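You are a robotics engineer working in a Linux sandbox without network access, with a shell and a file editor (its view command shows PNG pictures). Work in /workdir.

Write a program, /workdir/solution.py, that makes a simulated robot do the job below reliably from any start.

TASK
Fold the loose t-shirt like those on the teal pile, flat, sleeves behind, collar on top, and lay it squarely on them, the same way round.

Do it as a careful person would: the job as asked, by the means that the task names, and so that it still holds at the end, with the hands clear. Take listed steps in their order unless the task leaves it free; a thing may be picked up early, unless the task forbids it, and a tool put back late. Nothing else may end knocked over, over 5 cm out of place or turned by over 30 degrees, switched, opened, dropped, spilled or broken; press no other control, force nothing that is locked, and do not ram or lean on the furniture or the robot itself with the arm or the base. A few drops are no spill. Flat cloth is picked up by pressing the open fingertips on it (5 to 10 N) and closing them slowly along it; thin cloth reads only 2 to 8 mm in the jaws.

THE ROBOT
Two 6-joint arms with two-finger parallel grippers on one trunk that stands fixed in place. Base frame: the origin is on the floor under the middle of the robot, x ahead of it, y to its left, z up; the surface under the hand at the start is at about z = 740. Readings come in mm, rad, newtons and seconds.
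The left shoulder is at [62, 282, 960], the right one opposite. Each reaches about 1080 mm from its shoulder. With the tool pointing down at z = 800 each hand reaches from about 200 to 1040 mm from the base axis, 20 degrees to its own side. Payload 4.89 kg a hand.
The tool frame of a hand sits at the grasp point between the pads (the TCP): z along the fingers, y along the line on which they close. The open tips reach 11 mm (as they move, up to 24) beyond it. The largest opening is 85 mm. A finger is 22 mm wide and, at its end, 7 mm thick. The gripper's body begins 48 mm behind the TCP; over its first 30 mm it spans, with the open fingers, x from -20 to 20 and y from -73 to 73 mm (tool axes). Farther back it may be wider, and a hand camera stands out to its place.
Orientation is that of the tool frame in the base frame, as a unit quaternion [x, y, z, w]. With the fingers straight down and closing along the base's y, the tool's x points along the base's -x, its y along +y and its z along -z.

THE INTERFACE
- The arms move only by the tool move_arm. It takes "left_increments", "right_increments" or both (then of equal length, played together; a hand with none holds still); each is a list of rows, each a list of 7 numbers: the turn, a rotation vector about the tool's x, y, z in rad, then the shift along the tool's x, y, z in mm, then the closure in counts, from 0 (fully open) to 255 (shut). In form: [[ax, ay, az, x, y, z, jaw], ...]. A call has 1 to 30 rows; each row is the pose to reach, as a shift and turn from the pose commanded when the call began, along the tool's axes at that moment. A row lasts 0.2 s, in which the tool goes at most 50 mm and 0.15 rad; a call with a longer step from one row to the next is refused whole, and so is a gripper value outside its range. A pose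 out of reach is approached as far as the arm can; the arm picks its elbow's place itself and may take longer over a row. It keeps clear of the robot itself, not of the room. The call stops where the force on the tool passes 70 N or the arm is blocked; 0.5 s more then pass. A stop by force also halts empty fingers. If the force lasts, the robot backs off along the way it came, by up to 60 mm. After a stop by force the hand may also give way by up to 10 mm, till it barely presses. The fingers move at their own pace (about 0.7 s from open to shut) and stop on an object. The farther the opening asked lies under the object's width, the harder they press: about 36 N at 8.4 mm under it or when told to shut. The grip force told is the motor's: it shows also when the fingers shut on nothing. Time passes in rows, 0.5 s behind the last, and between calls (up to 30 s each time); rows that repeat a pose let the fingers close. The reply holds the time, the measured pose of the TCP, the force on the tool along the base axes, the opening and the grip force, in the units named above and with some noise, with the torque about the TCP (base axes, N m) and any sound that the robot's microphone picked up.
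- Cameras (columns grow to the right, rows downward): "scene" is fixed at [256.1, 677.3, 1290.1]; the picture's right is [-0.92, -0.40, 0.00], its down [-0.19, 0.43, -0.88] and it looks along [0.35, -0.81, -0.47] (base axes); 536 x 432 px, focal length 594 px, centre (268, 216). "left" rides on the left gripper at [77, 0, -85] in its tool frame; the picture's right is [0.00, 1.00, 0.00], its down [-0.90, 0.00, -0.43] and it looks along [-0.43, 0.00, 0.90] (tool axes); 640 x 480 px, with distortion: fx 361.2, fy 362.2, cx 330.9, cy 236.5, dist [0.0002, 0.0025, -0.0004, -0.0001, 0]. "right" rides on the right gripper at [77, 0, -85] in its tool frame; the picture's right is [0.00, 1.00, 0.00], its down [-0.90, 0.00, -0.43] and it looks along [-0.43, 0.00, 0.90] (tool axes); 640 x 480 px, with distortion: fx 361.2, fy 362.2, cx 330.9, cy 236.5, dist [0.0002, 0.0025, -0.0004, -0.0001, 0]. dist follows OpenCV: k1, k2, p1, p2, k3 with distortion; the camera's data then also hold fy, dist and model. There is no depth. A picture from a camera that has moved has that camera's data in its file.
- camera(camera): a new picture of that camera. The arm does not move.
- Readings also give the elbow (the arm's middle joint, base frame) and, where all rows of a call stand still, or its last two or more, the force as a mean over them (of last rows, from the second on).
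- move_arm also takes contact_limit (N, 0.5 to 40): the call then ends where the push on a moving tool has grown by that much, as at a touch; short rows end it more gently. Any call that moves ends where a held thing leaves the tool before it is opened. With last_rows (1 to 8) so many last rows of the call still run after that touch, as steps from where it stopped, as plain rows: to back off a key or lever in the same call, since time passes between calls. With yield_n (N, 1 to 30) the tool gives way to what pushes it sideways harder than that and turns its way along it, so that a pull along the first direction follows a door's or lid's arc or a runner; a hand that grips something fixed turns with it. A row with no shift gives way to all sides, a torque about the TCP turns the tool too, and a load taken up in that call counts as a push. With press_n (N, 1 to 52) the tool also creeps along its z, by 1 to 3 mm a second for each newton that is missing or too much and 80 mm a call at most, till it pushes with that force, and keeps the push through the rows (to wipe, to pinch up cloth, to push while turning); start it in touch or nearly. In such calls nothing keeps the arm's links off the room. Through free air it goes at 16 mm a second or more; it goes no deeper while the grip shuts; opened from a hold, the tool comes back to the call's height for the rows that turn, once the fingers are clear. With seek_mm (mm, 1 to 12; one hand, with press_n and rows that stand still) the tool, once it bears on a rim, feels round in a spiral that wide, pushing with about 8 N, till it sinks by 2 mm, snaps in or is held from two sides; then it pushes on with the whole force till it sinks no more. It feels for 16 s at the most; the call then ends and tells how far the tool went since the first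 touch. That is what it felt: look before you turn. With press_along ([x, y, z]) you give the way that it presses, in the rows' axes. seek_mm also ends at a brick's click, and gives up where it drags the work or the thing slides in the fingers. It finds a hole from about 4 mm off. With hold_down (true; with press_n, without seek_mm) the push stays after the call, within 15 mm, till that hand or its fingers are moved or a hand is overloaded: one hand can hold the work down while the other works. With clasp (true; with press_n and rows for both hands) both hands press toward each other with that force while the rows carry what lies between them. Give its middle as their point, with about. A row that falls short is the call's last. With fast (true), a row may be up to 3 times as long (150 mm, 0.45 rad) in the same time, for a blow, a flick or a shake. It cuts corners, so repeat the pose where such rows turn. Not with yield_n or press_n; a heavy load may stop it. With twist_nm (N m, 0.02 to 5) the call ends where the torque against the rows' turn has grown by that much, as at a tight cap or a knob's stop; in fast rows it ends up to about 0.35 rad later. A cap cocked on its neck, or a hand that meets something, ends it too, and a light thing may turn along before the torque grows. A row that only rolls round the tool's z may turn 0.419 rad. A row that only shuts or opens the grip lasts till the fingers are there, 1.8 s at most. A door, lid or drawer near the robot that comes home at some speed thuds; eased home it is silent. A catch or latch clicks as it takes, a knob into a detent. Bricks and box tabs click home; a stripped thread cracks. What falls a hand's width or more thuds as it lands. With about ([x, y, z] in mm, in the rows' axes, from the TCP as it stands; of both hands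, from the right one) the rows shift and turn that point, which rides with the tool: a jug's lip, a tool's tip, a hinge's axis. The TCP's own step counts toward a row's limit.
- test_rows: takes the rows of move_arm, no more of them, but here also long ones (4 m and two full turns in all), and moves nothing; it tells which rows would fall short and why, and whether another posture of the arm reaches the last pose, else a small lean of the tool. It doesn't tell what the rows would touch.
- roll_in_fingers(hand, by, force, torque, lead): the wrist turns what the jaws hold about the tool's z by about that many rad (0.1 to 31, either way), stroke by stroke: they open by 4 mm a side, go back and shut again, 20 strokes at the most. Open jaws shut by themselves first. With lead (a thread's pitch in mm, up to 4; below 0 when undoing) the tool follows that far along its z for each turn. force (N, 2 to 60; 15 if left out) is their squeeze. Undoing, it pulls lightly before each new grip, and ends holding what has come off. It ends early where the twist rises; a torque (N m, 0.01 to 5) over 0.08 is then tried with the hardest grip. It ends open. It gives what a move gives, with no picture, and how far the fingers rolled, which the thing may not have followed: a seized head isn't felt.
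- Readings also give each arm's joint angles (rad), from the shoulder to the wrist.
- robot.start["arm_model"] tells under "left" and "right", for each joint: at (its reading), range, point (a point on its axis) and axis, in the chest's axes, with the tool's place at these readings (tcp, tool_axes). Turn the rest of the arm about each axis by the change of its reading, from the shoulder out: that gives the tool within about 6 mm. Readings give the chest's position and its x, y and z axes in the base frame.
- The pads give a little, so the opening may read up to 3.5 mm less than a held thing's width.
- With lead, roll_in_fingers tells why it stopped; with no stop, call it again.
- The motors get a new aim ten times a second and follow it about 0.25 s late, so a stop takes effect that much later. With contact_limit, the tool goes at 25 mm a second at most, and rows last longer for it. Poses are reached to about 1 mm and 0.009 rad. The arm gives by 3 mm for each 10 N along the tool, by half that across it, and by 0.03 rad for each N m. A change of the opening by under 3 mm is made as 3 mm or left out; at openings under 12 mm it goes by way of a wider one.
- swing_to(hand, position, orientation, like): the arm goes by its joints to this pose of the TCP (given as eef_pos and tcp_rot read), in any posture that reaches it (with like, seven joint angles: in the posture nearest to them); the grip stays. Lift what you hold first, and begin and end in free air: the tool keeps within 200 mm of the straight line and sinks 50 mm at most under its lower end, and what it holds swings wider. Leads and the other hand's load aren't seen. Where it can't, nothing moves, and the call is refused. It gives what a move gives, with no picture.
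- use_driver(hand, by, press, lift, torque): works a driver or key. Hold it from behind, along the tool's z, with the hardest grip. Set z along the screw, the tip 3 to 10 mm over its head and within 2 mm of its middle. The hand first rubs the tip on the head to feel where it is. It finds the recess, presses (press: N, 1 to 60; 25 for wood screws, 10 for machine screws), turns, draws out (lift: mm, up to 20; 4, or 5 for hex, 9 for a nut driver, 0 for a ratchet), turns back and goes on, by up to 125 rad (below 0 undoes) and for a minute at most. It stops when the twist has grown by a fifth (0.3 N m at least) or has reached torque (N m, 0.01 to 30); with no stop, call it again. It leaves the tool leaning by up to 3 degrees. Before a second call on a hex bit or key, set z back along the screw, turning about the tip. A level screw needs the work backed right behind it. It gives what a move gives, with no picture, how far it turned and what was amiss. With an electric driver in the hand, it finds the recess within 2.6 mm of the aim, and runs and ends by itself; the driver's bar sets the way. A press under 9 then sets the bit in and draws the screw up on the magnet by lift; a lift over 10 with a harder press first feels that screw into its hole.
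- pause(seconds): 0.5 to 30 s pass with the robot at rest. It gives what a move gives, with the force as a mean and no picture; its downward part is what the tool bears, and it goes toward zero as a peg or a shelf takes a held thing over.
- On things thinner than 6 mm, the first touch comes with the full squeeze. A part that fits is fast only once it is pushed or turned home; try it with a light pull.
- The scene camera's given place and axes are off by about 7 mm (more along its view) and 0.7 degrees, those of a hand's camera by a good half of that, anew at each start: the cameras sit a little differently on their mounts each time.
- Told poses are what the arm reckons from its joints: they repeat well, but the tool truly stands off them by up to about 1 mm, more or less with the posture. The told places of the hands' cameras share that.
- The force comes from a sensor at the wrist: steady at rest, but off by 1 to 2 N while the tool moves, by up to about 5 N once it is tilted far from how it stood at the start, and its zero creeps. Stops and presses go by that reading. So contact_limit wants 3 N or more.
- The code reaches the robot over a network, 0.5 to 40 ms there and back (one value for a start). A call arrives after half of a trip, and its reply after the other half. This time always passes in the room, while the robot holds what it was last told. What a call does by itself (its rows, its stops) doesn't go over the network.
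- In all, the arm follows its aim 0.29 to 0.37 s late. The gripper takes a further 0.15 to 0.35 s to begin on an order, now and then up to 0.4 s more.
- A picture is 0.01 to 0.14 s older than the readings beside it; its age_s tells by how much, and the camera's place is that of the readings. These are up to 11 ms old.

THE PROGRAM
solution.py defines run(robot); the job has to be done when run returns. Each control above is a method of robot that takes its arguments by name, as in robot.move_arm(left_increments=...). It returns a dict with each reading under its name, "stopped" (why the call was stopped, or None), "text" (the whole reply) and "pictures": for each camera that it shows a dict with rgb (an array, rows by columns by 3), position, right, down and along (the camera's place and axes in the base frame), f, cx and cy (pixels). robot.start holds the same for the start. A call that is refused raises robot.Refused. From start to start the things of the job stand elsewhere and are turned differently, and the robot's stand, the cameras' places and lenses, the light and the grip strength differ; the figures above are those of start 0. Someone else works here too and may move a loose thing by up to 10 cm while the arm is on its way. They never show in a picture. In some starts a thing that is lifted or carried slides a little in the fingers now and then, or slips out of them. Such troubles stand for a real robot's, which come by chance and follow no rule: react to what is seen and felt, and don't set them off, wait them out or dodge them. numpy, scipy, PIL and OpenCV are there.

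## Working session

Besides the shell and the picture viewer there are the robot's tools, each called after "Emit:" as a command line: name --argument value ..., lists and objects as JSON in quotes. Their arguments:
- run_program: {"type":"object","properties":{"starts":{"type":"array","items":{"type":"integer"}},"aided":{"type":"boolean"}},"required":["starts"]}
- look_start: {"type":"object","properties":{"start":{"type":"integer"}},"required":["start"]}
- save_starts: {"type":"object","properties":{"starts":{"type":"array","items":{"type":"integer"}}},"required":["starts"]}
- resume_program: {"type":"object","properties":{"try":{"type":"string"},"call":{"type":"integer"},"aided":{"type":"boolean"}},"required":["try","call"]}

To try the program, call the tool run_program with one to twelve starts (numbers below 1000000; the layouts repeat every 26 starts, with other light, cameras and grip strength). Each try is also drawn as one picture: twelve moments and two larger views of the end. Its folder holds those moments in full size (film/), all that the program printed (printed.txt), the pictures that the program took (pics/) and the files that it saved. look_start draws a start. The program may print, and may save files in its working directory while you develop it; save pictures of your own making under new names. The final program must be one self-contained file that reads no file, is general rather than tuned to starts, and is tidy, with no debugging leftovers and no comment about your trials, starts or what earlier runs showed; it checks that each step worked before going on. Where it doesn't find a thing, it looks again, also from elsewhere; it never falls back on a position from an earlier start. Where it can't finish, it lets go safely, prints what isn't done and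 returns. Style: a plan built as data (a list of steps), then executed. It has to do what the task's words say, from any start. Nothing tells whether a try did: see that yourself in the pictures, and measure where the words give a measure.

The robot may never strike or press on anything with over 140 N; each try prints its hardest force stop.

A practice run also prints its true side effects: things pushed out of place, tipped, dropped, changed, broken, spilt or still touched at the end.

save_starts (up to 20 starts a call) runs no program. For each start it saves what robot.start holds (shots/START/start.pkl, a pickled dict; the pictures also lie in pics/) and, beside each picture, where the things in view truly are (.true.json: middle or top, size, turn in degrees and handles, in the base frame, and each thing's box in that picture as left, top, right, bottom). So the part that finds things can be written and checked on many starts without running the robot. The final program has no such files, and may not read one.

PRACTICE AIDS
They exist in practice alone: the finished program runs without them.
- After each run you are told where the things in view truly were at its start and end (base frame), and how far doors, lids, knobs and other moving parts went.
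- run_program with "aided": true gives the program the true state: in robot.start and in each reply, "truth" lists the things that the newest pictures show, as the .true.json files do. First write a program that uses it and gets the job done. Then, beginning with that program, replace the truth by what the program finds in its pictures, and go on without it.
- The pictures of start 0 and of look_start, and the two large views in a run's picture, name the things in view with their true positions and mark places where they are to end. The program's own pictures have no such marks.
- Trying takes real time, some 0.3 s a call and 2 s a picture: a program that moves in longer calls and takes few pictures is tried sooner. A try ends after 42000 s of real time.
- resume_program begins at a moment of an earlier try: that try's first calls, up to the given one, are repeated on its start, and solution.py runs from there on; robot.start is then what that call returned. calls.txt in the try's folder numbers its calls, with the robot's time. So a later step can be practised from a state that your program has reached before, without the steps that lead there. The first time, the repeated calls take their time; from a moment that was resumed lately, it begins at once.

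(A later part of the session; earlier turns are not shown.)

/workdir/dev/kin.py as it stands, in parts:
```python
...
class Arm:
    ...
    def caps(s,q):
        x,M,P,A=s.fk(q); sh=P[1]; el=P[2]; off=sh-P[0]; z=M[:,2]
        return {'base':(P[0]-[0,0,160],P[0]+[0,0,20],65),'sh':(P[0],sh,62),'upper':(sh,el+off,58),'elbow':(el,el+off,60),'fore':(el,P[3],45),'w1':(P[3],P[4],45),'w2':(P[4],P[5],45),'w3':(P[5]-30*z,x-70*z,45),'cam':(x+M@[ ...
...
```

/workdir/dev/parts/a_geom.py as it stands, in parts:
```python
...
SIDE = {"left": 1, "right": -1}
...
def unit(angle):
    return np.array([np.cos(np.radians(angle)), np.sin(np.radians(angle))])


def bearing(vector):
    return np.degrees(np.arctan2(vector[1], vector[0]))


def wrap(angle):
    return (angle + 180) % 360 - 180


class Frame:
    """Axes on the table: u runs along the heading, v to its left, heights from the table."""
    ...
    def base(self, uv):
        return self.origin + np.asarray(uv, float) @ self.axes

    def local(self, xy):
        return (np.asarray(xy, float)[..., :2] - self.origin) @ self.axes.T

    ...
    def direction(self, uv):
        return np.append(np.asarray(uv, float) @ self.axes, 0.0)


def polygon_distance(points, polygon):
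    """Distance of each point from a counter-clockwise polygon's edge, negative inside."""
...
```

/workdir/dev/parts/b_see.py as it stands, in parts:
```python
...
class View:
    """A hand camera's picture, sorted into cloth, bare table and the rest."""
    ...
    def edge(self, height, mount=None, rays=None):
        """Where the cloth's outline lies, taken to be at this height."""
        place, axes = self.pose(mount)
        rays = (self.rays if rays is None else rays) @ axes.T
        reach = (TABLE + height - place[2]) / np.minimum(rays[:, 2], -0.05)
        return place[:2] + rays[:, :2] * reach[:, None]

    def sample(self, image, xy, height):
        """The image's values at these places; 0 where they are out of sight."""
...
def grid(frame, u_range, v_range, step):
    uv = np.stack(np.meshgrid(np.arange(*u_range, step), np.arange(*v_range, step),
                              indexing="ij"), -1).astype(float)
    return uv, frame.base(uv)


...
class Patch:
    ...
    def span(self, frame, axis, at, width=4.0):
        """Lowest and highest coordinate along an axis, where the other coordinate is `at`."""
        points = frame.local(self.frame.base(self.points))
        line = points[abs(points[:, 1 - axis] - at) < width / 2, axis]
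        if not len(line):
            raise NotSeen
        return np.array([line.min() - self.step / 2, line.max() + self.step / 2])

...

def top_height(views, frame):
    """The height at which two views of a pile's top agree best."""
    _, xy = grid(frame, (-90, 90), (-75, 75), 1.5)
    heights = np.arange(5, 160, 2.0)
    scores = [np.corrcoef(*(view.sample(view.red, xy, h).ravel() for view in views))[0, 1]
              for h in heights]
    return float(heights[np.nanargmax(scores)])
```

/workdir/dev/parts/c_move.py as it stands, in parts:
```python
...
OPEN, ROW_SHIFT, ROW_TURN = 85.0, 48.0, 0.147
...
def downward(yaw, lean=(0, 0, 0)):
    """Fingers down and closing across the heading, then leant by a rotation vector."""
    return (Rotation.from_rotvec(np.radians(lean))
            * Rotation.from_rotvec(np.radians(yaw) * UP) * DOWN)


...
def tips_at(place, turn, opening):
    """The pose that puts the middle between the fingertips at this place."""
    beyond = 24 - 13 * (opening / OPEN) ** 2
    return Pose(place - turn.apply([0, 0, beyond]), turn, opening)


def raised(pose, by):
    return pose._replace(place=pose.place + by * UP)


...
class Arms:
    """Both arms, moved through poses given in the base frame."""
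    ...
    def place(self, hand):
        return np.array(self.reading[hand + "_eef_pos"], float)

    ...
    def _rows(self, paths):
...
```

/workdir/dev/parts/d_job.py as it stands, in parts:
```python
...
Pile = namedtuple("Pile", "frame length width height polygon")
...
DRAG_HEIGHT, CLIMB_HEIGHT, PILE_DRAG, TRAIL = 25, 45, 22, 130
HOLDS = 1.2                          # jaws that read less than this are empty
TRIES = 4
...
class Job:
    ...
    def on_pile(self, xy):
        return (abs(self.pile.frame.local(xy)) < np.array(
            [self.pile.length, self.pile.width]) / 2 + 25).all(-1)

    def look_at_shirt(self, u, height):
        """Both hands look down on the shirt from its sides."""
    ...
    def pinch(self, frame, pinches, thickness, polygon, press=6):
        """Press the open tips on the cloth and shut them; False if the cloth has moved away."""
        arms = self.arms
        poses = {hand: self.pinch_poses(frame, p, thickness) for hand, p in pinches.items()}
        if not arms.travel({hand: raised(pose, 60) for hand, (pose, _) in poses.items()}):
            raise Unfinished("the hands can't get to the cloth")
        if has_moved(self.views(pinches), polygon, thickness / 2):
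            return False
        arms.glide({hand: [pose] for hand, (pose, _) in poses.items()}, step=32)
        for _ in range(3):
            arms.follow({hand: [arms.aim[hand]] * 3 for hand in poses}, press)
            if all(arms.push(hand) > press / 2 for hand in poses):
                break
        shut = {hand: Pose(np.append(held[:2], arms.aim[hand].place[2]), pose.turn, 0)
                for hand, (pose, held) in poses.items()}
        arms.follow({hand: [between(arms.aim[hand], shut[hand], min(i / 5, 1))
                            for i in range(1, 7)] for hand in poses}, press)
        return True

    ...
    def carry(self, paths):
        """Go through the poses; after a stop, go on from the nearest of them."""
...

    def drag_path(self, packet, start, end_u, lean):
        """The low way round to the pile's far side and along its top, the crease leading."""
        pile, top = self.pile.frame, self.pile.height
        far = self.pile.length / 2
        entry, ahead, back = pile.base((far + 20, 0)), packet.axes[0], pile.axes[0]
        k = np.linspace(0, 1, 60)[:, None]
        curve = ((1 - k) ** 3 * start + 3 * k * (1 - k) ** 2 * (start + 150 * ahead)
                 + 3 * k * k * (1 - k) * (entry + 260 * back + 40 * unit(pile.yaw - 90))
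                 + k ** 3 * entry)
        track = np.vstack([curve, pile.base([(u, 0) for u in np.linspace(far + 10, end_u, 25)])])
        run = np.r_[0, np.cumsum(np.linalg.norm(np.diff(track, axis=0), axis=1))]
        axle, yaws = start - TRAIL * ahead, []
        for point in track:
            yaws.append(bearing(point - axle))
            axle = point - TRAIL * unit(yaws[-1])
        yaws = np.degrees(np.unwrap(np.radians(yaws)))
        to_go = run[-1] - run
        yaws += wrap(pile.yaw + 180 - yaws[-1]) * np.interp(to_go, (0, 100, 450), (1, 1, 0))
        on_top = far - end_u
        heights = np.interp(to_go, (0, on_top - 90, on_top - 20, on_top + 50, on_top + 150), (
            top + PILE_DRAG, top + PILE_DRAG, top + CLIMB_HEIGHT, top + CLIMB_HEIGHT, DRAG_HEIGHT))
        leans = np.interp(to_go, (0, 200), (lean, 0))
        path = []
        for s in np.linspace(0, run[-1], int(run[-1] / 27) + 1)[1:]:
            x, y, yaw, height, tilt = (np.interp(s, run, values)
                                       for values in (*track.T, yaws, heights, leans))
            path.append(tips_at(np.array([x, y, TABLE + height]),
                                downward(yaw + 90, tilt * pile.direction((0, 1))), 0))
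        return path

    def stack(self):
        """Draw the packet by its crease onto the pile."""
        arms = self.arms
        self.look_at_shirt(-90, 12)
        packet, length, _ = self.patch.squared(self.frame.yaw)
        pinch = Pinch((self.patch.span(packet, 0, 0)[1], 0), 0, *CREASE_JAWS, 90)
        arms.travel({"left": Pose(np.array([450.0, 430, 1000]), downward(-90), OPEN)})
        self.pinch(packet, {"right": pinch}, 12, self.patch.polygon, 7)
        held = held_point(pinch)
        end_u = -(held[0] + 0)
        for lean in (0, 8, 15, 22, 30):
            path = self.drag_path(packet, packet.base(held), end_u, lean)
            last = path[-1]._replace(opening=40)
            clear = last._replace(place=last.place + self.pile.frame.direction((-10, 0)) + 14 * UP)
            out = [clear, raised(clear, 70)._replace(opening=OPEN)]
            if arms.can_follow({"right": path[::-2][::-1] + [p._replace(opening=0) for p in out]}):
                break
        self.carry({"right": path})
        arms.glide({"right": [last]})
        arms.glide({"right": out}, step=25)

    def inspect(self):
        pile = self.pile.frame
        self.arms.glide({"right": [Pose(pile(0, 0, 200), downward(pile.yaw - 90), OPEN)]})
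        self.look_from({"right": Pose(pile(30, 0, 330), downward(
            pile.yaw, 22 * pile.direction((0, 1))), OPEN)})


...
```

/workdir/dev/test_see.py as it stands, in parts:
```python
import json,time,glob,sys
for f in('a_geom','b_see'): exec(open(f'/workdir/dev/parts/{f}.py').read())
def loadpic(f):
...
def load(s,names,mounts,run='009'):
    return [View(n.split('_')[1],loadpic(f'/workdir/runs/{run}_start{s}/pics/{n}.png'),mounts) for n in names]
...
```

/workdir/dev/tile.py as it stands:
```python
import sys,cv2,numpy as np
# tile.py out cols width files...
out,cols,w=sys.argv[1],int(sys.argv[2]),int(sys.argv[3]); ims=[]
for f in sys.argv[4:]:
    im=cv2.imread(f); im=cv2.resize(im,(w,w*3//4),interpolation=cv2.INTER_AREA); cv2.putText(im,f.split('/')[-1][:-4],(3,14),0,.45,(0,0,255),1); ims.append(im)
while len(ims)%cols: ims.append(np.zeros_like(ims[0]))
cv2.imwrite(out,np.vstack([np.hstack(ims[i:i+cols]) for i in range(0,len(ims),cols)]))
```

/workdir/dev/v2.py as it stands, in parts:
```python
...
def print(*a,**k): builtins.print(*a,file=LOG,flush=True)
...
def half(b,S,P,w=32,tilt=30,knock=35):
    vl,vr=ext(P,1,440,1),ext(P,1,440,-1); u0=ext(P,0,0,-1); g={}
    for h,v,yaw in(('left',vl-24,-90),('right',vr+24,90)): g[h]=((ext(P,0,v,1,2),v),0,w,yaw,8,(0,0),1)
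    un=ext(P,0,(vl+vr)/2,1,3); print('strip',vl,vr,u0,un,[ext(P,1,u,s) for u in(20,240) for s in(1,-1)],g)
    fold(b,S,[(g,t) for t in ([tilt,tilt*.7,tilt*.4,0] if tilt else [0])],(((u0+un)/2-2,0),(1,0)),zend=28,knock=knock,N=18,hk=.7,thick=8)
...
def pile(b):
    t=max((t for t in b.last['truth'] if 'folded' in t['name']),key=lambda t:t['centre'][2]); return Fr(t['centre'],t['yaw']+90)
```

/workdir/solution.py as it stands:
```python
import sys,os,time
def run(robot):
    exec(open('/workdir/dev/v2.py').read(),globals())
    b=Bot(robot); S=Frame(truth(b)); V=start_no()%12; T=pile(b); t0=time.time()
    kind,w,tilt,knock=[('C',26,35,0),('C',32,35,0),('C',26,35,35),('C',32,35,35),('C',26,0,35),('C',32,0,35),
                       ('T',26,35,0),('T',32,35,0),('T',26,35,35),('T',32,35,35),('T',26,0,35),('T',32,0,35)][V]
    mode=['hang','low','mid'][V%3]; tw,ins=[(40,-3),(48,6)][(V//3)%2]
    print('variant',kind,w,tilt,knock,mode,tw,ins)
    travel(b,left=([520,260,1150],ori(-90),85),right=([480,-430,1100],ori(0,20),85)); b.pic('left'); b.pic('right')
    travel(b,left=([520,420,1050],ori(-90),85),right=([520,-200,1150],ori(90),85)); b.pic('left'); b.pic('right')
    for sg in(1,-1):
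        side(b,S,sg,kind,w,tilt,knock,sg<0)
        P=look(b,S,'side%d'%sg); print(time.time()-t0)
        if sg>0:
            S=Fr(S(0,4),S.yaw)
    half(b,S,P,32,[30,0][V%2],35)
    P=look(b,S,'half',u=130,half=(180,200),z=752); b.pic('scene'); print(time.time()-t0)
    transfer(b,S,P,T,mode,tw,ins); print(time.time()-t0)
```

```bash
cd /workdir && cat > dev/mock.py <<'EOF'
"""crude stand-in for the robot: catches coding errors only"""
import sys,json,glob,pickle,numpy as np,cv2,time
sys.path.insert(0,'/workdir/dev'); import kin
from scipy.spatial.transform import Rotation as Rot
def truth(s):
    T={}
    for f in glob.glob(f'/workdir/shots/{s%26}/pics/*.true.json'):
        for t in json.load(open(f))['things']: T[t['name'],t['centre'][2]>760]=t
    return T['teal t-shirt',False],T.get(('folded teal t-shirt',True))
def un(a): return np.array([np.cos(np.radians(a)),np.sin(np.radians(a))])
HALF=np.array([[0,182],[295,182],[280,220],[384,285],[456,160],[498,52],[488,32],[484,0]],float)
class Mock:
    class Refused(Exception): pass
    def __init__(s,n,fail=()):
        s.st=pickle.load(open(f'/workdir/shots/{n%26}/start.pkl','rb')); s.t=0; s.fail=set(fail); s.npinch=0
        s.p={h:np.array(s.st[h+'_eef_pos']) for h in('left','right')}; s.R={h:Rot.from_quat(s.st[h+'_tcp_rot']) for h in s.p}; s.w={h:85. for h in s.p}
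        s.q={h:kin.ARM[h].ik(s.p[h],s.R[h])[0] for h in s.p}; s.held={}; s.notes=[]
        t,pl=truth(n); c=np.array(t['own_corners'])[:,:2]; o=(c[0]+c[1])/2; d=np.array(t['neck'][:2])-o; d/=np.linalg.norm(d)
        m=np.zeros((600,600),np.uint8); cv2.fillPoly(m,[np.int32(np.vstack([HALF[:-1]*[1,-1],HALF[::-1]])+[0,300])],1); v,u=np.nonzero(m)
        s.uv=np.c_[u,v-300.]; s.pts=o+np.outer(u,d)+np.outer(v-300,[-d[1],d[0]]); s.h=2; s.front=False
        s.pile=(np.array(pl['centre'][:2]),pl['yaw']+90)
        s.start=s.read(); s.start['pictures']={h:s.camera(h)['pictures'][h] for h in s.p}
    def read(s,F=0):
        r={'stopped':None,'text':'','time_s':s.t}
        for h in s.p: r.update({h+'_eef_pos':s.p[h].round(1).tolist(),h+'_tcp_rot':s.R[h].as_quat().tolist(),h+'_gripper_width':max(s.w[h],3.2 if h in s.held else 0),h+'_contact_force':[0,0,F],h+'_finger_force':0})
        return r
    def camera(s,camera):
        h=camera if camera in s.p else 'left'; R=s.R[h]; pos=s.p[h]+R.apply([77,0,-85]); A=R.apply([[0,1,0],[-.9027,0,-.4304],[-.4304,0,.9027]])
        y,x=np.mgrid[:480,:640]; rays=np.stack([(x-320)/360,(y-240)/360,1+0*x],-1)@A
        at=lambda z:pos[:2]+rays[...,:2]*((z-pos[2])/np.minimum(rays[...,2],-.01))[...,None]
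        im=np.zeros((480,640,3),np.uint8)+np.uint8([180,170,150]); c,a=s.pile
        for z in(745,760,770,778):
            q=(at(z)-c)@np.array([un(a),un(a+90)]).T; k=(abs(q)<[118,103]).all(-1) if z<775 else (abs(q)<[112,98]).all(-1); im[k]=[40,110,105]
        im[((q[...,0]+30)/12)**2+(q[...,1]/55)**2<1]=220; im[(abs(q[...,0]+75)<8)&(abs(q[...,1])<60)]=200
        for sel,col in((slice(None),[40,110,105]),((abs(s.uv[:,0]-335)<12)&(abs(s.uv[:,1])<55)&s.front,220)):
            g=np.zeros((800,1000),np.uint8); i=np.int32(np.round((s.pts[sel]+[0,1000])/2)); g[i[:,0],i[:,1]]=1
            xy=(at(740+s.h)+[0,1000])/2; im[cv2.remap(g,np.float32(xy[...,1]),np.float32(xy[...,0]),cv2.INTER_NEAREST)>0]=col
        for yy in(-1,1):
            P=np.array([[xx,yy*(s.w[h]/2+d),zz] for xx in(-11,11) for d,zz in((0,24-13*(s.w[h]/85)**2),(7,24-13*(s.w[h]/85)**2),(0,-40),(35,-50))])-[77,0,-85]
            P=P@np.array([[0,1,0],[-.9027,0,-.4304],[-.4304,0,.9027]]).T; cv2.fillConvexPoly(im,cv2.convexHull(np.int32(P[:,:2]/P[:,2:]*360+[320,240])),(25,25,25))
        return {**s.read(),'pictures':{camera:dict(rgb=im,position=pos.tolist(),right=A[0].tolist(),down=A[1].tolist(),along=A[2].tolist(),f=360,cx=320,cy=240)}}
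    def poses(s,h,rows): return [(s.p[h]+s.R[h].apply(r[3:6]),s.R[h]*Rot.from_rotvec(r[:3]),85*(1-r[6]/255)) for r in rows]
    def check(s,inc,sub):
        q=dict(s.q); P={}
        for h,rows in inc.items():
            a=np.vstack([np.zeros(7),rows]); P[h]=s.poses(h,[a[i]+(a[i+1]-a[i])*k/sub for i in range(len(rows)) for k in range(1,sub+1)])
        for i in range(len(P[h])):
            for h in P:
                q[h],e=kin.ARM[h].ik(*P[h][i][:2],q[h])
                if e>2: return q,f'{h} short row {i//sub} reach {e:.0f}'
            if i%2==0:
                g=kin.gap(q['left'],q['right'])
                if g[0]<0: return q,f'short row {i//sub} arms {g}'
        return q,'every row is in reach'
    def test_rows(s,**k):
        inc={h:k[h+'_increments'] for h in s.p if h+'_increments' in k}
        if any(len(r)>30 for r in inc.values()): s.notes.append('test too long'); raise s.Refused('too many rows')
        return {'text':s.check(inc,2)[1]}
    def pause(s,seconds): s.t+=seconds; return s.read()
    def move_arm(s,press_n=None,**k):
        inc={h:k[h+'_increments'] for h in s.p if h+'_increments' in k}; assert len({len(r) for r in inc.values()})==1
        for h,rows in inc.items():
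            a=np.vstack([np.zeros(7),rows]); assert 0<len(rows)<=30 and (a[:,6]>=0).all() and (a[:,6]<=255).all(),a
            assert np.linalg.norm(np.diff(a[:,3:6],axis=0),axis=1).max()<=50,'shift'; R=Rot.from_rotvec(a[:,:3]); assert (R[:-1].inv()*R[1:]).magnitude().max()<=.15,'turn'
        s.q,msg=s.check(inc,1)
        if 'short' in msg: s.notes.append('t%.0f '%s.t+msg)
        s.t+=.2*len(rows)+.5; rel={}
        for h,rows in inc.items():
            w0=s.w[h]; s.p[h],s.R[h],s.w[h]=s.poses(h,rows)[-1]; s.q[h]=kin.ARM[h].ik(s.p[h],s.R[h],s.q[h])[0]; tip=(s.p[h]+s.R[h].apply([0,0,24]))[:2]
            if w0>1 and s.w[h]<1 and press_n:
                s.npinch+=1
                if s.npinch not in s.fail: s.held[h]=(tip,s.R[h])
            if w0<1 and s.w[h]>1 and h in s.held: rel[h]=(*s.held.pop(h),tip,s.R[h])
        if len(rel)==2:
            a,_,b,_=min(rel.values(),key=lambda r:np.linalg.norm(r[0]-r[2])); n=(a-b)/np.linalg.norm(a-b); L=np.linalg.norm(a-b)
            if L>30:
                d=(s.pts-(a+b)/2)@n+(7 if L<250 else 0); s.pts=s.pts-2*np.maximum(d,0)[:,None]*n; s.front=L>250; s.h=12 if s.front else 5
        elif len(rel)==1 and s.front:
            a,Ra,b,Rb=[*rel.values()][0]; y=lambda R:np.arctan2(*R.apply([0,1,0])[1::-1]); t=y(Rb)-y(Ra)
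            s.pts=(s.pts-a)@np.array([[np.cos(t),np.sin(t)],[-np.sin(t),np.cos(t)]])+b
            if np.linalg.norm(s.pts.mean(0)-s.pile[0])<100: s.h=52
        return s.read(press_n or 0)
if __name__=='__main__':
    import os; os.makedirs('/tmp/m',exist_ok=True); src=open('/workdir/solution.py').read()
    for n in map(int,sys.argv[1].split(',')):
        os.makedirs(f'/tmp/m/000_start{n}',exist_ok=True); os.chdir(f'/tmp/m/000_start{n}'); os.system('rm -f log.txt')
        g={}; exec(compile(src,'solution.py','exec'),g); m=Mock(n,map(int,sys.argv[2:])); g['run'](m); c,a=m.pile; q=(m.pts-c)@np.array([un(a),un(a+90)]).T
        print(n,'t=%.0f'%m.t,q.min(0).round(),q.max(0).round(),m.notes,flush=True)
EOF
cat > dev/parts/z_dev.py <<'EOF'


# ================================================================ development overlay
import os, re, time
START = int(re.search(r'start(\d+)', os.getcwd()).group(1))
LOG = open('log.txt', 'a')
np.set_printoptions(precision=1, suppress=True, linewidth=200)
def log(*a): print(*a, file=LOG, flush=True)
def state(arms, hands=SIDE):
    r = arms.reading
    return 't=%.1f ' % r['time_s'] + ' '.join(f"{h[0].upper()}{np.round(r[h+'_eef_pos'])} Fz{r[h+'_contact_force'][2]} w{r[h+'_gripper_width']} g{r[h+'_finger_force']}" for h in hands) + ' ' + str(r['stopped'] or '')
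_init = View.__init__
def init(s, hand, picture, mounts): _init(s, hand, picture, mounts); s.rgb = picture['rgb']
View.__init__ = init
_follow = Arms.follow
def follow(s, paths, press=None):
    ok = _follow(s, paths, press)
    if not ok or press or any(p[-1].opening == 0 for p in paths.values()): log('  ', 'press' if press else 'move', len(next(iter(paths.values()))), '' if ok else 'NOT ARRIVED ' + s.reading['text'][-200:].replace('\n', ' '), state(s, paths))
    return ok
Arms.follow = follow
def can_follow(s, paths):
    try: t = s.robot.test_rows(**s._rows(paths))['text']
    except s.robot.Refused as e: t = 'short: refused ' + str(e)
    if 'short' in t: log('   no:', t[:140].replace('\n', ' '))
    return 'short' not in t
Arms.can_follow = can_follow
_moved = has_moved
def has_moved(views, polygon, height):
    m = _moved(views, polygon, height)
    g = abs(polygon_distance(np.vstack([v.edge(height) for v in views]), polygon)); log('   hover', m, len(g), np.percentile(g, [25, 50, 75, 90]) if len(g) else '')
    return m
def save(name, view, frame, u, v, height):
    _, xy = grid(frame, u, v, 1.0); im = view.sample(view.rgb, xy, height)[::-1, ::-1, ::-1]
    im = np.clip(im * (150 / max(np.percentile(im[..., 1], 30), 60)) ** .7, 0, 255).astype(np.uint8); cv2.imwrite(name + '.png', im)
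def true(job, frame):
    for t in job.robot.camera(camera='scene').get('truth') or []:
        f = lambda p: np.r_[frame.local(p[:2]), p[2] - 740].round().astype(int).tolist()
        if 'own_corners' in t: log('   TRUE own', [f(p) for p in t['own_corners']], 'neck', f(t['neck']), 'top', t['top_z'] - 740, 'box', [f(p)[:2] for p in t['corners']], 'open', t.get('lies_open'))
        elif t['centre'][2] > 760 and job.pile and frame is job.pile.frame: log('   TRUE pile', f(t['centre']), round(wrap(t['yaw'] + 90 - frame.yaw), 1))
LOOKS = [0]
_look = Job.look_at_shirt
def look(s, u, height):
    views = _look(s, u, height); LOOKS[0] += 1; flat = height < 10
    save('look%d' % LOOKS[0], views[0], s.frame, (u - (280 if flat else 190), u + (280 if flat else 190)), (-160, 160), height + 5); true(s, s.frame)
    try:
        log('   sides', *[s.patch.span(s.frame, 1, u + k) for k in ((-220, -110, 0, 100, 200) if flat else (-80, 0, 80))], 'ends', *[s.patch.span(s.frame, 0, v) for v in (80, 52, 0, -52, -80)])
    except NotSeen: log('   not seen')
    return views
Job.look_at_shirt = look
def traced(name, step):
    def go(job, *a):
        t0 = time.time(); log(name, state(job.arms, ())); step(job, *a)
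        if name == 'find the shirt': log('  ', job.frame.origin, round(job.frame.yaw, 1), job.half.ravel()); true(job, job.frame)
        if name == 'find the pile': log('  ', job.pile.frame.origin, round(job.pile.frame.yaw, 1), np.array(job.pile[1:4])); true(job, job.pile.frame)
        if name == 'check the pile': save('end', job.views(['right'])[0], job.pile.frame, (-170, 170), (-160, 160), 55); true(job, job.pile.frame)
        log('   real %.0f' % (time.time() - t0))
    return go
PLAN = [(n, traced(n, s), a) for n, s, a in PLAN]
EOF
cat > dev/parts/z_var.py <<'EOF'
V = START % 12
CUFF_JAWS, HEM_JAWS = [((22, 5), (26, 6)), ((20, 4), (24, 5)), ((24, 7), (28, 7))][V % 3]
SIDE_SWEEP = [0, 30][V // 6]
SHOULDER_IN, SHOULDER_JAWS = [(16, (32, 18)), (24, (32, 8)), (40, (26, 8)), (14, (26, 12))][V % 4]
HALF_LEAN, HALF_SWEEP = [(30, 0), (30, 35), (0, 35)][V // 4]
DRAG_HEIGHT, CLIMB_HEIGHT, PILE_DRAG = [(25, 45, 22), (25, 30, 18), (45, 60, 25)][(V // 2) % 3]
CREASE_JAWS = [(44, 6), (34, 4)][V % 2]
log('variant', CUFF_JAWS, HEM_JAWS, SIDE_SWEEP, '|', SHOULDER_IN, SHOULDER_JAWS, HALF_LEAN, HALF_SWEEP, '|', DRAG_HEIGHT, CLIMB_HEIGHT, PILE_DRAG, CREASE_JAWS)
_glide = Arms.glide
def glide(s, goals, step=ROW_SHIFT):
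    if list(goals) == ['right'] and len(goals['right']) > 15:
        path = goals['right']
        for a, b in ((0, -17), (-17, -10), (-10, -5), (-5, None)):
            ok = _glide(s, {'right': path[a:b]}, step); s.robot.camera(camera='scene'); s.robot.camera(camera='left')
        return ok
    ok = _glide(s, goals, step)
    if step == 25: [s.robot.camera(camera=h) for h in goals]
    return ok
Arms.glide = glide
EOF
cat > dev/mk.sh <<'EOF'
cd /workdir/dev/parts; cat a_geom.py b_see.py c_move.py d_job.py $@ > /workdir/solution.py
EOF
sh dev/mk.sh z_dev.py z_var.py; time python3 dev/mock.py 3; cat /tmp/m/000_start3/log.txt
```

```text
3 t=77 [-460.  263.] [-159.  538.] []
variant (22, 5) (26, 6) 0 | 14 (26, 12) 30 0 | 25 30 18 (34, 4)
find the shirt t=0.0  
   [236.7 -10.5] -4.4 [  0.  183.7 293.1 184.  279.  221.2 386.  288.1 458.9 162.1 501.2  52.3 491.1  32.  487.    0. ]
   real 1
find the pile t=5.0  
   [ 498.4 -508.5] -21.9 [235.6 205.5  39. ]
   real 1
fold the left side in t=8.2  
   hover False 317 [0.2 0.5 0.8 1.2]
   press 3  t=15.1 L[595. 204. 768.] Fz6 w21.999999999999996 g0 R[271. 152. 768.] Fz6 w26.000000000000004 g0 
   press 6  t=16.8 L[599. 196. 768.] Fz6 w3.2 g0 R[270. 141. 768.] Fz6 w3.2 g0 
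   move 3  t=17.9 L[597. 159. 830.] Fz0 w3.2 g0 R[269. 126. 793.] Fz0 w3.2 g0 
   move 9  t=20.2 L[581. -45. 781.] Fz0 w3.2 g0 R[263.  45. 781.] Fz0 w3.2 g0 
   sides [-183.2  106.3] [-181.8  106.3] [-181.8  106.3] [-261.3  106.3] [-186.2  106.3] ends [  1.8 487.8] [  1.7 498.3] [  1.7 484.8] [  0.3 498.3] [  1.8 489.3]
   real 2
fold the right side in t=25.5  
   hover False 369 [  2.8   3.7   4.9 114.5]
   press 3  t=31.2 R[ 558. -278.  768.] Fz6 w21.999999999999996 g0 L[ 246. -177.  768.] Fz6 w26.000000000000004 g0 
   press 6  t=32.9 R[ 564. -270.  768.] Fz6 w3.2 g0 L[ 247. -166.  768.] Fz6 w3.2 g0 
   move 3  t=34.0 R[ 566. -234.  832.] Fz0 w3.2 g0 L[ 248. -150.  794.] Fz0 w3.2 g0 
   move 9  t=36.3 R[582. -30. 785.] Fz0 w3.2 g0 L[254. -70. 785.] Fz0 w3.2 g0 
   sides [-105.3  106.3] [-105.3  106.2] [-105.3  106.2] [-105.3  106.2] [-105.3  107.7] ends [  1.7 487.8] [  1.7 498.3] [  1.7 484.8] [  0.3 498.3] [  1.8 489.3]
   real 2
fold the collar end onto the hem t=41.6  
   hover False 317 [0.4 1.2 2.1 3.2]
   press 3  t=45.7 L[702.  46. 773.] Fz6 w26.000000000000004 g0 R[ 688. -137.  773.] Fz6 w26.000000000000004 g0 
   press 6  t=47.4 L[691.  46. 773.] Fz6 w3.2 g0 R[ 677. -136.  773.] Fz6 w3.2 g0 
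   move 3  t=48.5 L[663.  49. 843.] Fz0 w3.2 g0 R[ 649. -134.  843.] Fz0 w3.2 g0 
   move 15  t=52.0 L[284.  78. 789.] Fz0 w3.2 g0 R[ 270. -105.  789.] Fz0 w3.2 g0 
   real 1
lay the shirt on the pile t=54.2  
   sides [-106.7  104.8] [-106.8  104.8] [-106.8  104.8] ends [-246.3    2.8] [-246.3    4.3] [-246.2    2.8] [-246.3    2.8] [-246.2    2.8]
   hover True 264 [ 2.8  8.8 67.8 75.9]
   move 18  t=64.0 R[ 699. -410.  789.] Fz0 w0.0 g0 
   move 9  t=66.3 R[ 674. -578.  824.] Fz0 w0.0 g0 
   move 10  t=68.8 R[ 545. -527.  825.] Fz0 w0.0 g0 
   move 6  t=70.5 R[ 416. -475.  821.] Fz0 w0.0 g0 
   real 2
check the pile t=72.5  
   real 1
real	0m10.495s
user	0m10.449s
sys	0m0.639s
```

```bash
cd /workdir && for s in 16 19 22 14; do grep -E "^(carry|laid|end) corners" runs/009_start$s/log.txt | cut -c1-150; done; python3 dev/tile.py dev/t.png 4 480 $(for s in 16 19 22; do ls runs/009_start$s/film/0[789]*.png; ls runs/009_start$s/pics/*right.png | tail -3 | head -1; done)
```

```text
carry corners [(305, 85, 17), (329, 27, 16), (201, 69, 9), (167, 56, 29)] neck (294, 76, 6) top 126.0 {'lies_open': 0.21}
laid corners [(144, 31, 45), (146, -26, 37), (36, 53, 51), (-9, 50, 50)] neck (93, 1, 56) top 87.0 {'lies_open': 0.25}
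end corners [(144, 32, 45), (146, -26, 35), (36, 53, 51), (-9, 51, 50)] neck (94, 2, 54) top 86.0 {'lies_open': 0.26}
carry corners [(286, 97, 15), (312, 56, 15), (195, 31, 34), (186, 53, 26)] neck (306, 86, 6) top 123.0 {'lies_open': 0.2}
laid corners [(104, 14, 58), (102, -27, 58), (-31, 12, 60), (-13, 33, 59)] neck (86, -2, 51) top 86.0 {'lies_open': 0.23}
end corners [(105, 15, 57), (102, -28, 57), (-29, 12, 62), (-13, 34, 59)] neck (87, -2, 47) top 86.0 {'lies_open': 0.24}
carry corners [(297, 51, 13), (302, -6, 17), (206, -23, 53), (174, 54, 46)] neck (315, 27, 4) top 124.0 {'lies_open': 0.19}
laid corners [(99, 24, 56), (94, -15, 59), (-30, -25, 57), (-36, 59, 50)] neck (98, -1, 55) top 86.0 {'lies_open': 0.23}
end corners [(99, 24, 55), (95, -15, 59), (-29, -25, 57), (-36, 59, 50)] neck (99, 0, 54) top 83.0 {'lies_open': 0.24}
carry corners [(265, 36, 12), (248, -35, 11), (197, -26, 88), (186, 34, 127)] neck (276, 7, 2) top 186.0 {'lies_open': 0.15}
laid corners [(95, 13, 61), (91, -37, 57), (-23, -35, 59), (-59, 30, 65)] neck (101, -11, 58) top 88.0 {'lies_open': 0.24}
end corners [(96, 12, 60), (92, -37, 56), (-22, -35, 60), (-59, 31, 67)] neck (101, -11, 57) top 84.0 {'lies_open': 0.24}
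```

View /workdir/dev/t.png

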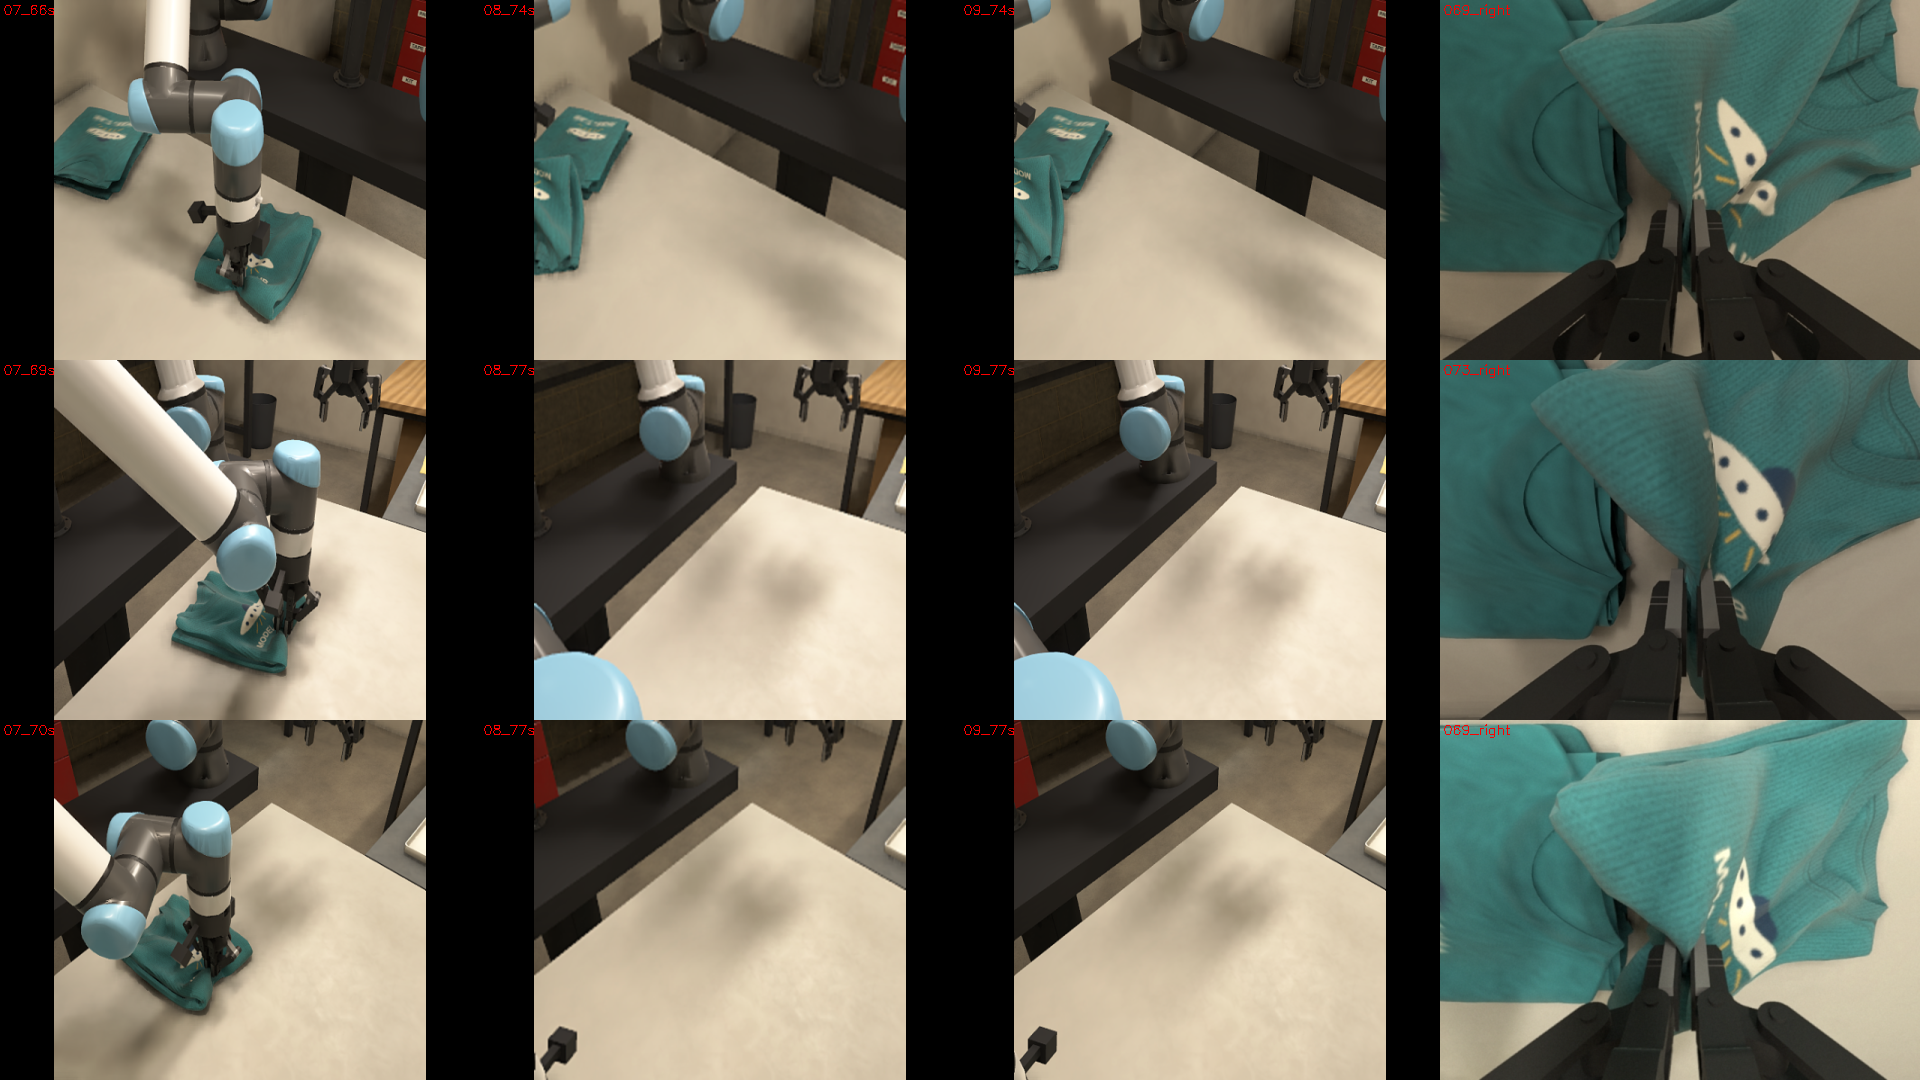

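```bash
cd /workdir && python3 - <<'EOF'
p='dev/parts/b_see.py'; s=open(p).read()
a=s.index('def has_moved'); b=s.index('def top_height')
s=s[:a]+'''def mismatch(views, polygon, place, height):
    """The share of the cloth's rim round a place that no longer lies along the polygon."""
    xy = grid(Frame(place, 0), (-100, 100), (-100, 100), 4)[1]
    gaps = polygon_distance(xy.reshape(-1, 2), polygon).reshape(xy.shape[:2])
    votes = np.sign(sum(view.votes(xy, height) for view in views))
    seen = (abs(gaps) > 8) & (abs(gaps) < 20) & (votes != 0)
    return np.mean(votes[seen] * gaps[seen] > 0) if seen.sum() > 10 else 0.0


'''+s[b:]
open(p,'w').write(s)
p='dev/parts/d_job.py'; s=open(p).read()
s=s.replace("""        if has_moved(self.views(pinches), polygon, thickness / 2):
            return False
""","""        views = self.views(pinches)
        if any(mismatch(views, polygon, held, thickness) > 0.15 for _, held in poses.values()):
            return False
""")
s=s.replace("self.look_at_shirt(-90, 12)","self.look_at_shirt(self.patch.span(self.frame, 0, 0)[0] + 150, 12)")
open(p,'w').write(s)
p='dev/parts/z_dev.py'; s=open(p).read()
a=s.index('_moved = has_moved'); b=s.index('def save(')
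s=s[:a]+'''_mis = mismatch
def mismatch(*a):
    m = _mis(*a); log('   mismatch %.2f' % m); return m
'''+s[b:]
open(p,'w').write(s)
EOF
cat > dev/plotpath.py <<'EOF'
import sys; sys.path.insert(0,'/workdir/dev'); import mock,kin
for f in('a_geom','b_see','c_move','d_job'): exec(open(f'/workdir/dev/parts/{f}.py').read())
ims=[]
for s in map(int,sys.argv[1].split(',')):
    t,pl=mock.truth(s); c=np.array(t['own_corners'])[:,:2]; o=(c[0]+c[1])/2; S=Frame(o,bearing(np.array(t['neck'][:2])-o))
    j=Job.__new__(Job); j.pile=Pile(Frame(pl['centre'],pl['yaw']+90),238,208,41,None); K=Frame(S.base((120+max(0,310-o[0]),0)),S.yaw)
    path=j.drag_path(K,K.base((90,0)),-90,0); im=np.full((500,480,3),255,np.uint8); px=lambda P:np.int32(np.c_[(300-P[:,1])/2.4,(1200-P[:,0])/2.4])
    box=lambda F,a,b,w:F.base([(a,w),(a,-w),(b,-w),(b,w)])
    cv2.fillPoly(im,[px(box(j.pile.frame,-119,119,104))],(200,200,120)); ax=K.base((90-TRAIL,0)); q=kin.ARM['right'].at; worst=0; miny=0
    for i,p in enumerate(path):
        q,e=kin.ARM['right'].ik(p.place,p.turn,q); worst=max(worst,e); miny=min(miny,*[min(a[1],b[1])-r for k,(a,b,r) in kin.ARM['right'].caps(q).items() if k not in('base','sh')])
        h=bearing(p.place[:2]-ax); ax=p.place[:2]-TRAIL*unit(h); z=p.place[2]-764
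        cv2.circle(im,tuple(map(int,px(p.place[None])[0])),int(z/20)+1,(0,0,255),-1)
        if i%4==2 or i==len(path)-1: cv2.polylines(im,[px(box(Frame(p.place,h),25,-205,105))],True,(120,120,120),1)
    wy=pl['centre'][1]-260; cv2.polylines(im,[px(np.array([[0,wy],[1200,wy]]))],False,(0,0,0),2); cv2.circle(im,tuple(map(int,px(np.array([[60,-420]]))[0])),int(920/2.4),(255,0,0),1)
    cv2.putText(im,f'{s} ik{worst:.0f} wallgap {miny-wy:.0f} n{len(path)}',(5,20),0,.6,0); ims.append(im)
cv2.imwrite('/workdir/dev/t.png',np.vstack([np.hstack(ims[i:i+4]) for i in range(0,len(ims),4)]))
EOF
python3 - <<'EOF'
import sys; sys.path.insert(0,'/workdir/dev'); import mock
for s in range(26):
    t,p=mock.truth(s); print(s,t['centre'][:2],p and p['centre'][:2],p and p['yaw']+90,end=' | ')
EOF
python3 dev/plotpath.py 0,3,12,13,14,17,18,23
```

```text
0 [540.0, 103.0] [463.0, -438.0] 23.0 | 1 [591.0, 79.0] [416.0, -367.0] -8.0 | 2 [659.0, 122.0] [592.0, -379.0] -13.0 | 3 [497.0, -31.0] [499.0, -508.0] -22.0 | 4 [490.0, 96.0] [380.0, -396.0] 7.0 | 5 [547.0, -29.0] [431.0, -449.0] 12.0 | 6 [531.0, 20.0] [510.0, -477.0] 17.0 | 7 [613.0, -5.0] [439.0, -443.0] -16.0 | 8 [643.0, 125.0] [507.0, -329.0] -4.0 | 9 [623.0, 97.0] [579.0, -391.0] 5.0 | 10 [482.0, -89.0] [404.0, -559.0] -2.0 | 11 [568.0, 101.0] [568.0, -345.0] 3.0 | 12 [595.0, 33.0] [534.0, -489.0] 30.0 | 13 [531.0, 144.0] [365.0, -282.0] -8.0 | 14 [517.0, 92.0] [476.0, -411.0] 12.0 | 15 [494.0, 63.0] [470.0, -423.0] -12.0 | 16 [625.0, 76.0] [474.0, -428.0] 19.0 | 17 [603.0, 85.0] [531.0, -425.0] 1.0 | 18 [555.0, 44.0] [523.0, -460.0] -20.0 | 19 [547.0, 79.0] [436.0, -426.0] -2.0 | 20 [491.0, 147.0] [480.0, -384.0] 15.0 | 21 [547.0, 34.0] [478.0, -435.0] -16.0 | 22 [569.0, 25.0] [431.0, -419.0] 26.0 | 23 [547.0, 162.0] [513.0, -363.0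] -23.0 | 24 [488.0, 24.0] [438.0, -489.0] -10.0 | 25 [507.0, -14.0] [403.0, -457.0] 0.0 | 
```

View /workdir/dev/t.png

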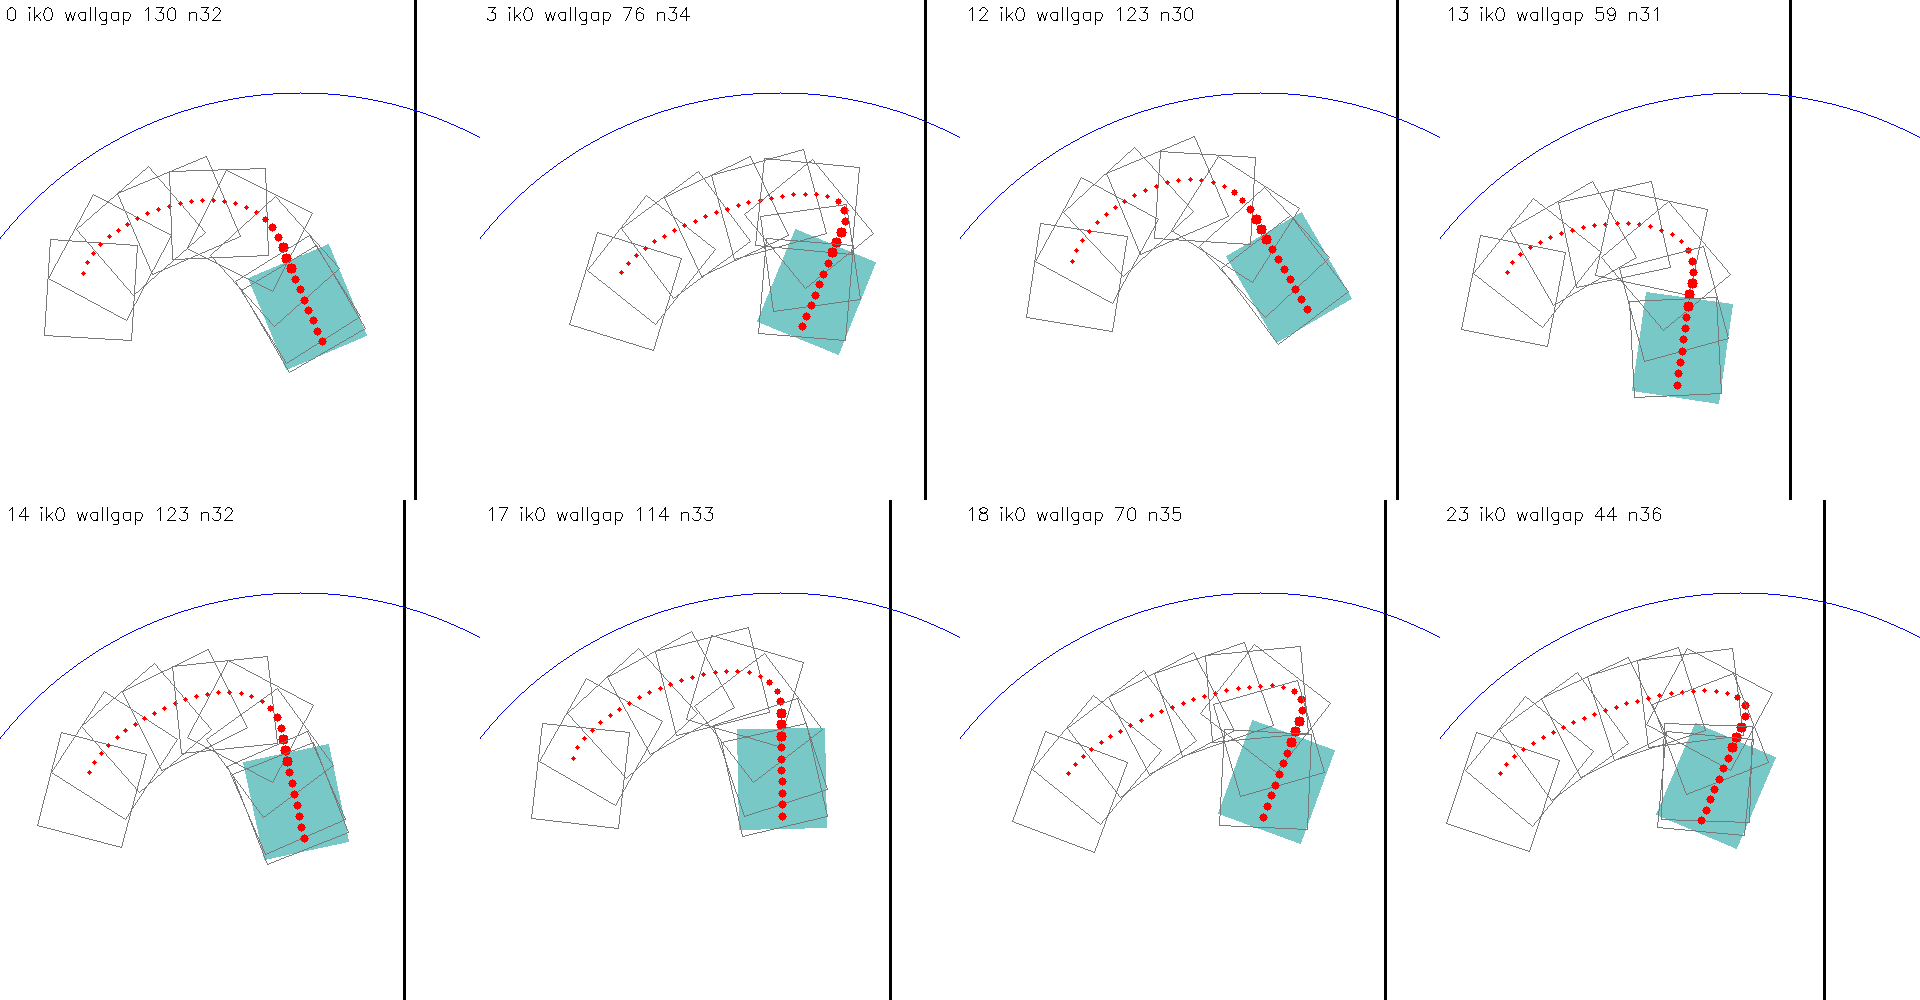

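```bash
cd /workdir && python3 - <<'EOF'
p='dev/parts/d_job.py'; s=open(p).read()
a=s.index('    def drag_path('); b=s.index('    def stack(')
s=s[:a]+'''    def drag_track(self, start, yaw, end_u, radius, straight):
        """Places and headings of a hand that tows the packet round behind the pile and onto it.

        The packet follows like a trailer, so its axle is led along two bends and two straights.
        """
        pile = self.pile.frame
        last = yaw - 180 + wrap(pile.yaw - yaw)
        axle = start - TRAIL * unit(yaw)
        link = (pile.base((end_u + TRAIL + straight, radius)) - axle - radius * unit(yaw - 90))
        middle = yaw + wrap(bearing(link) - yaw)
        marks = np.cumsum([0, radius * np.radians(abs(yaw - middle)), np.linalg.norm(link),
                           radius * np.radians(middle - last), straight])
        run = np.linspace(0, marks[-1], 200)
        yaws = np.interp(run, marks, (yaw, middle, middle, last, last))
        yaws = np.convolve(np.pad(yaws, 8, "edge"), np.ones(17) / 17, "valid")
        track = axle + (np.cumsum(unit(yaws), 1) * run[1] + TRAIL * unit(yaws)).T
        track += (pile.base((end_u, 0)) - track[-1]) * np.minimum(2 * run / run[-1], 1)[:, None]
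        return track, yaws

    def drag_path(self, track, yaws, lean):
        """Low over the table, just high enough over the pile's edge, and low again on top."""
        pile, top = self.pile.frame, self.pile.height
        run = np.r_[0, np.cumsum(np.linalg.norm(np.diff(track, axis=0), axis=1))]
        corner = track + 25 * unit(yaws).T + self.pile.width / 2 * unit(yaws - 90).T
        climb = run[np.argmax(self.on_pile(corner) | self.on_pile(track))]
        over = run[np.argmax((pile.local(track)[:, 0] < self.pile.length / 2 - 25) & (run > climb))]
        heights = np.interp(run, (climb - 90, climb, over, over + 70), (
            DRAG_HEIGHT, top + CLIMB_HEIGHT, top + CLIMB_HEIGHT, top + PILE_DRAG))
        leans = np.interp(run, (run[-1] - 200, run[-1]), (0, lean))
        path = []
        for s in np.linspace(0, run[-1], int(run[-1] / 27) + 1)[1:]:
            x, y, yaw, height, tilt = (np.interp(s, run, values)
                                       for values in (*track.T, yaws, heights, leans))
            path.append(tips_at(np.array([x, y, TABLE + height]),
                                downward(yaw + 90, tilt * pile.direction((0, 1))), 0))
        return path

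    def drag_choices(self, start, yaw, end_u):
        """Ways onto the pile that keep the packet out of the room beyond it, the widest first."""
        pile = self.pile.frame
        for radius, straight in BENDS:
            track, yaws = self.drag_track(start, yaw, end_u, radius, straight)
            corner = track + 25 * unit(yaws).T + self.pile.width / 2 * unit(yaws + 90).T
            if corner[:, 1].min() < pile.origin[1] - 225 and (radius, straight) != BENDS[-1]:
                continue
            for lean in (0, 10, 20, 30):
                path = self.drag_path(track, yaws, lean)
                last = path[-1]._replace(opening=40)
                clear = last._replace(place=last.place + pile.direction((-10, 0)) + 14 * UP)
                yield path, [clear, raised(clear, 70)._replace(opening=OPEN)]

'''+s[b:]
a=s.index('        end_u = -(held'); b=s.index('    def inspect(')
s=s[:a]+'''        for path, out in self.drag_choices(packet.base(held), packet.yaw, -held[0]):
            if arms.can_follow({"right": path[::-2][::-1] + [p._replace(opening=0) for p in out]}):
                break
        self.carry({"right": path})
        arms.glide({"right": [arms.aim["right"]._replace(opening=out[0].opening)]})
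        arms.glide({"right": out}, step=25)

'''+s[b:]
s=s.replace("HOLDS = 1.2 ","BENDS = [(80, 180), (105, 145), (130, 110), (150, 70)]\nHOLDS = 1.2 ")
open(p,'w').write(s)
p='dev/plotpath.py'; s=open(p).read()
s=s.replace("path=j.drag_path(K,K.base((90,0)),-90,0);","path=next(j.drag_choices(K.base((90,0)),K.yaw,-90))[0];")
open(p,'w').write(s)
EOF
python3 dev/plotpath.py 0,3,12,13,2,17,18,23
```

```text
(no output)
```

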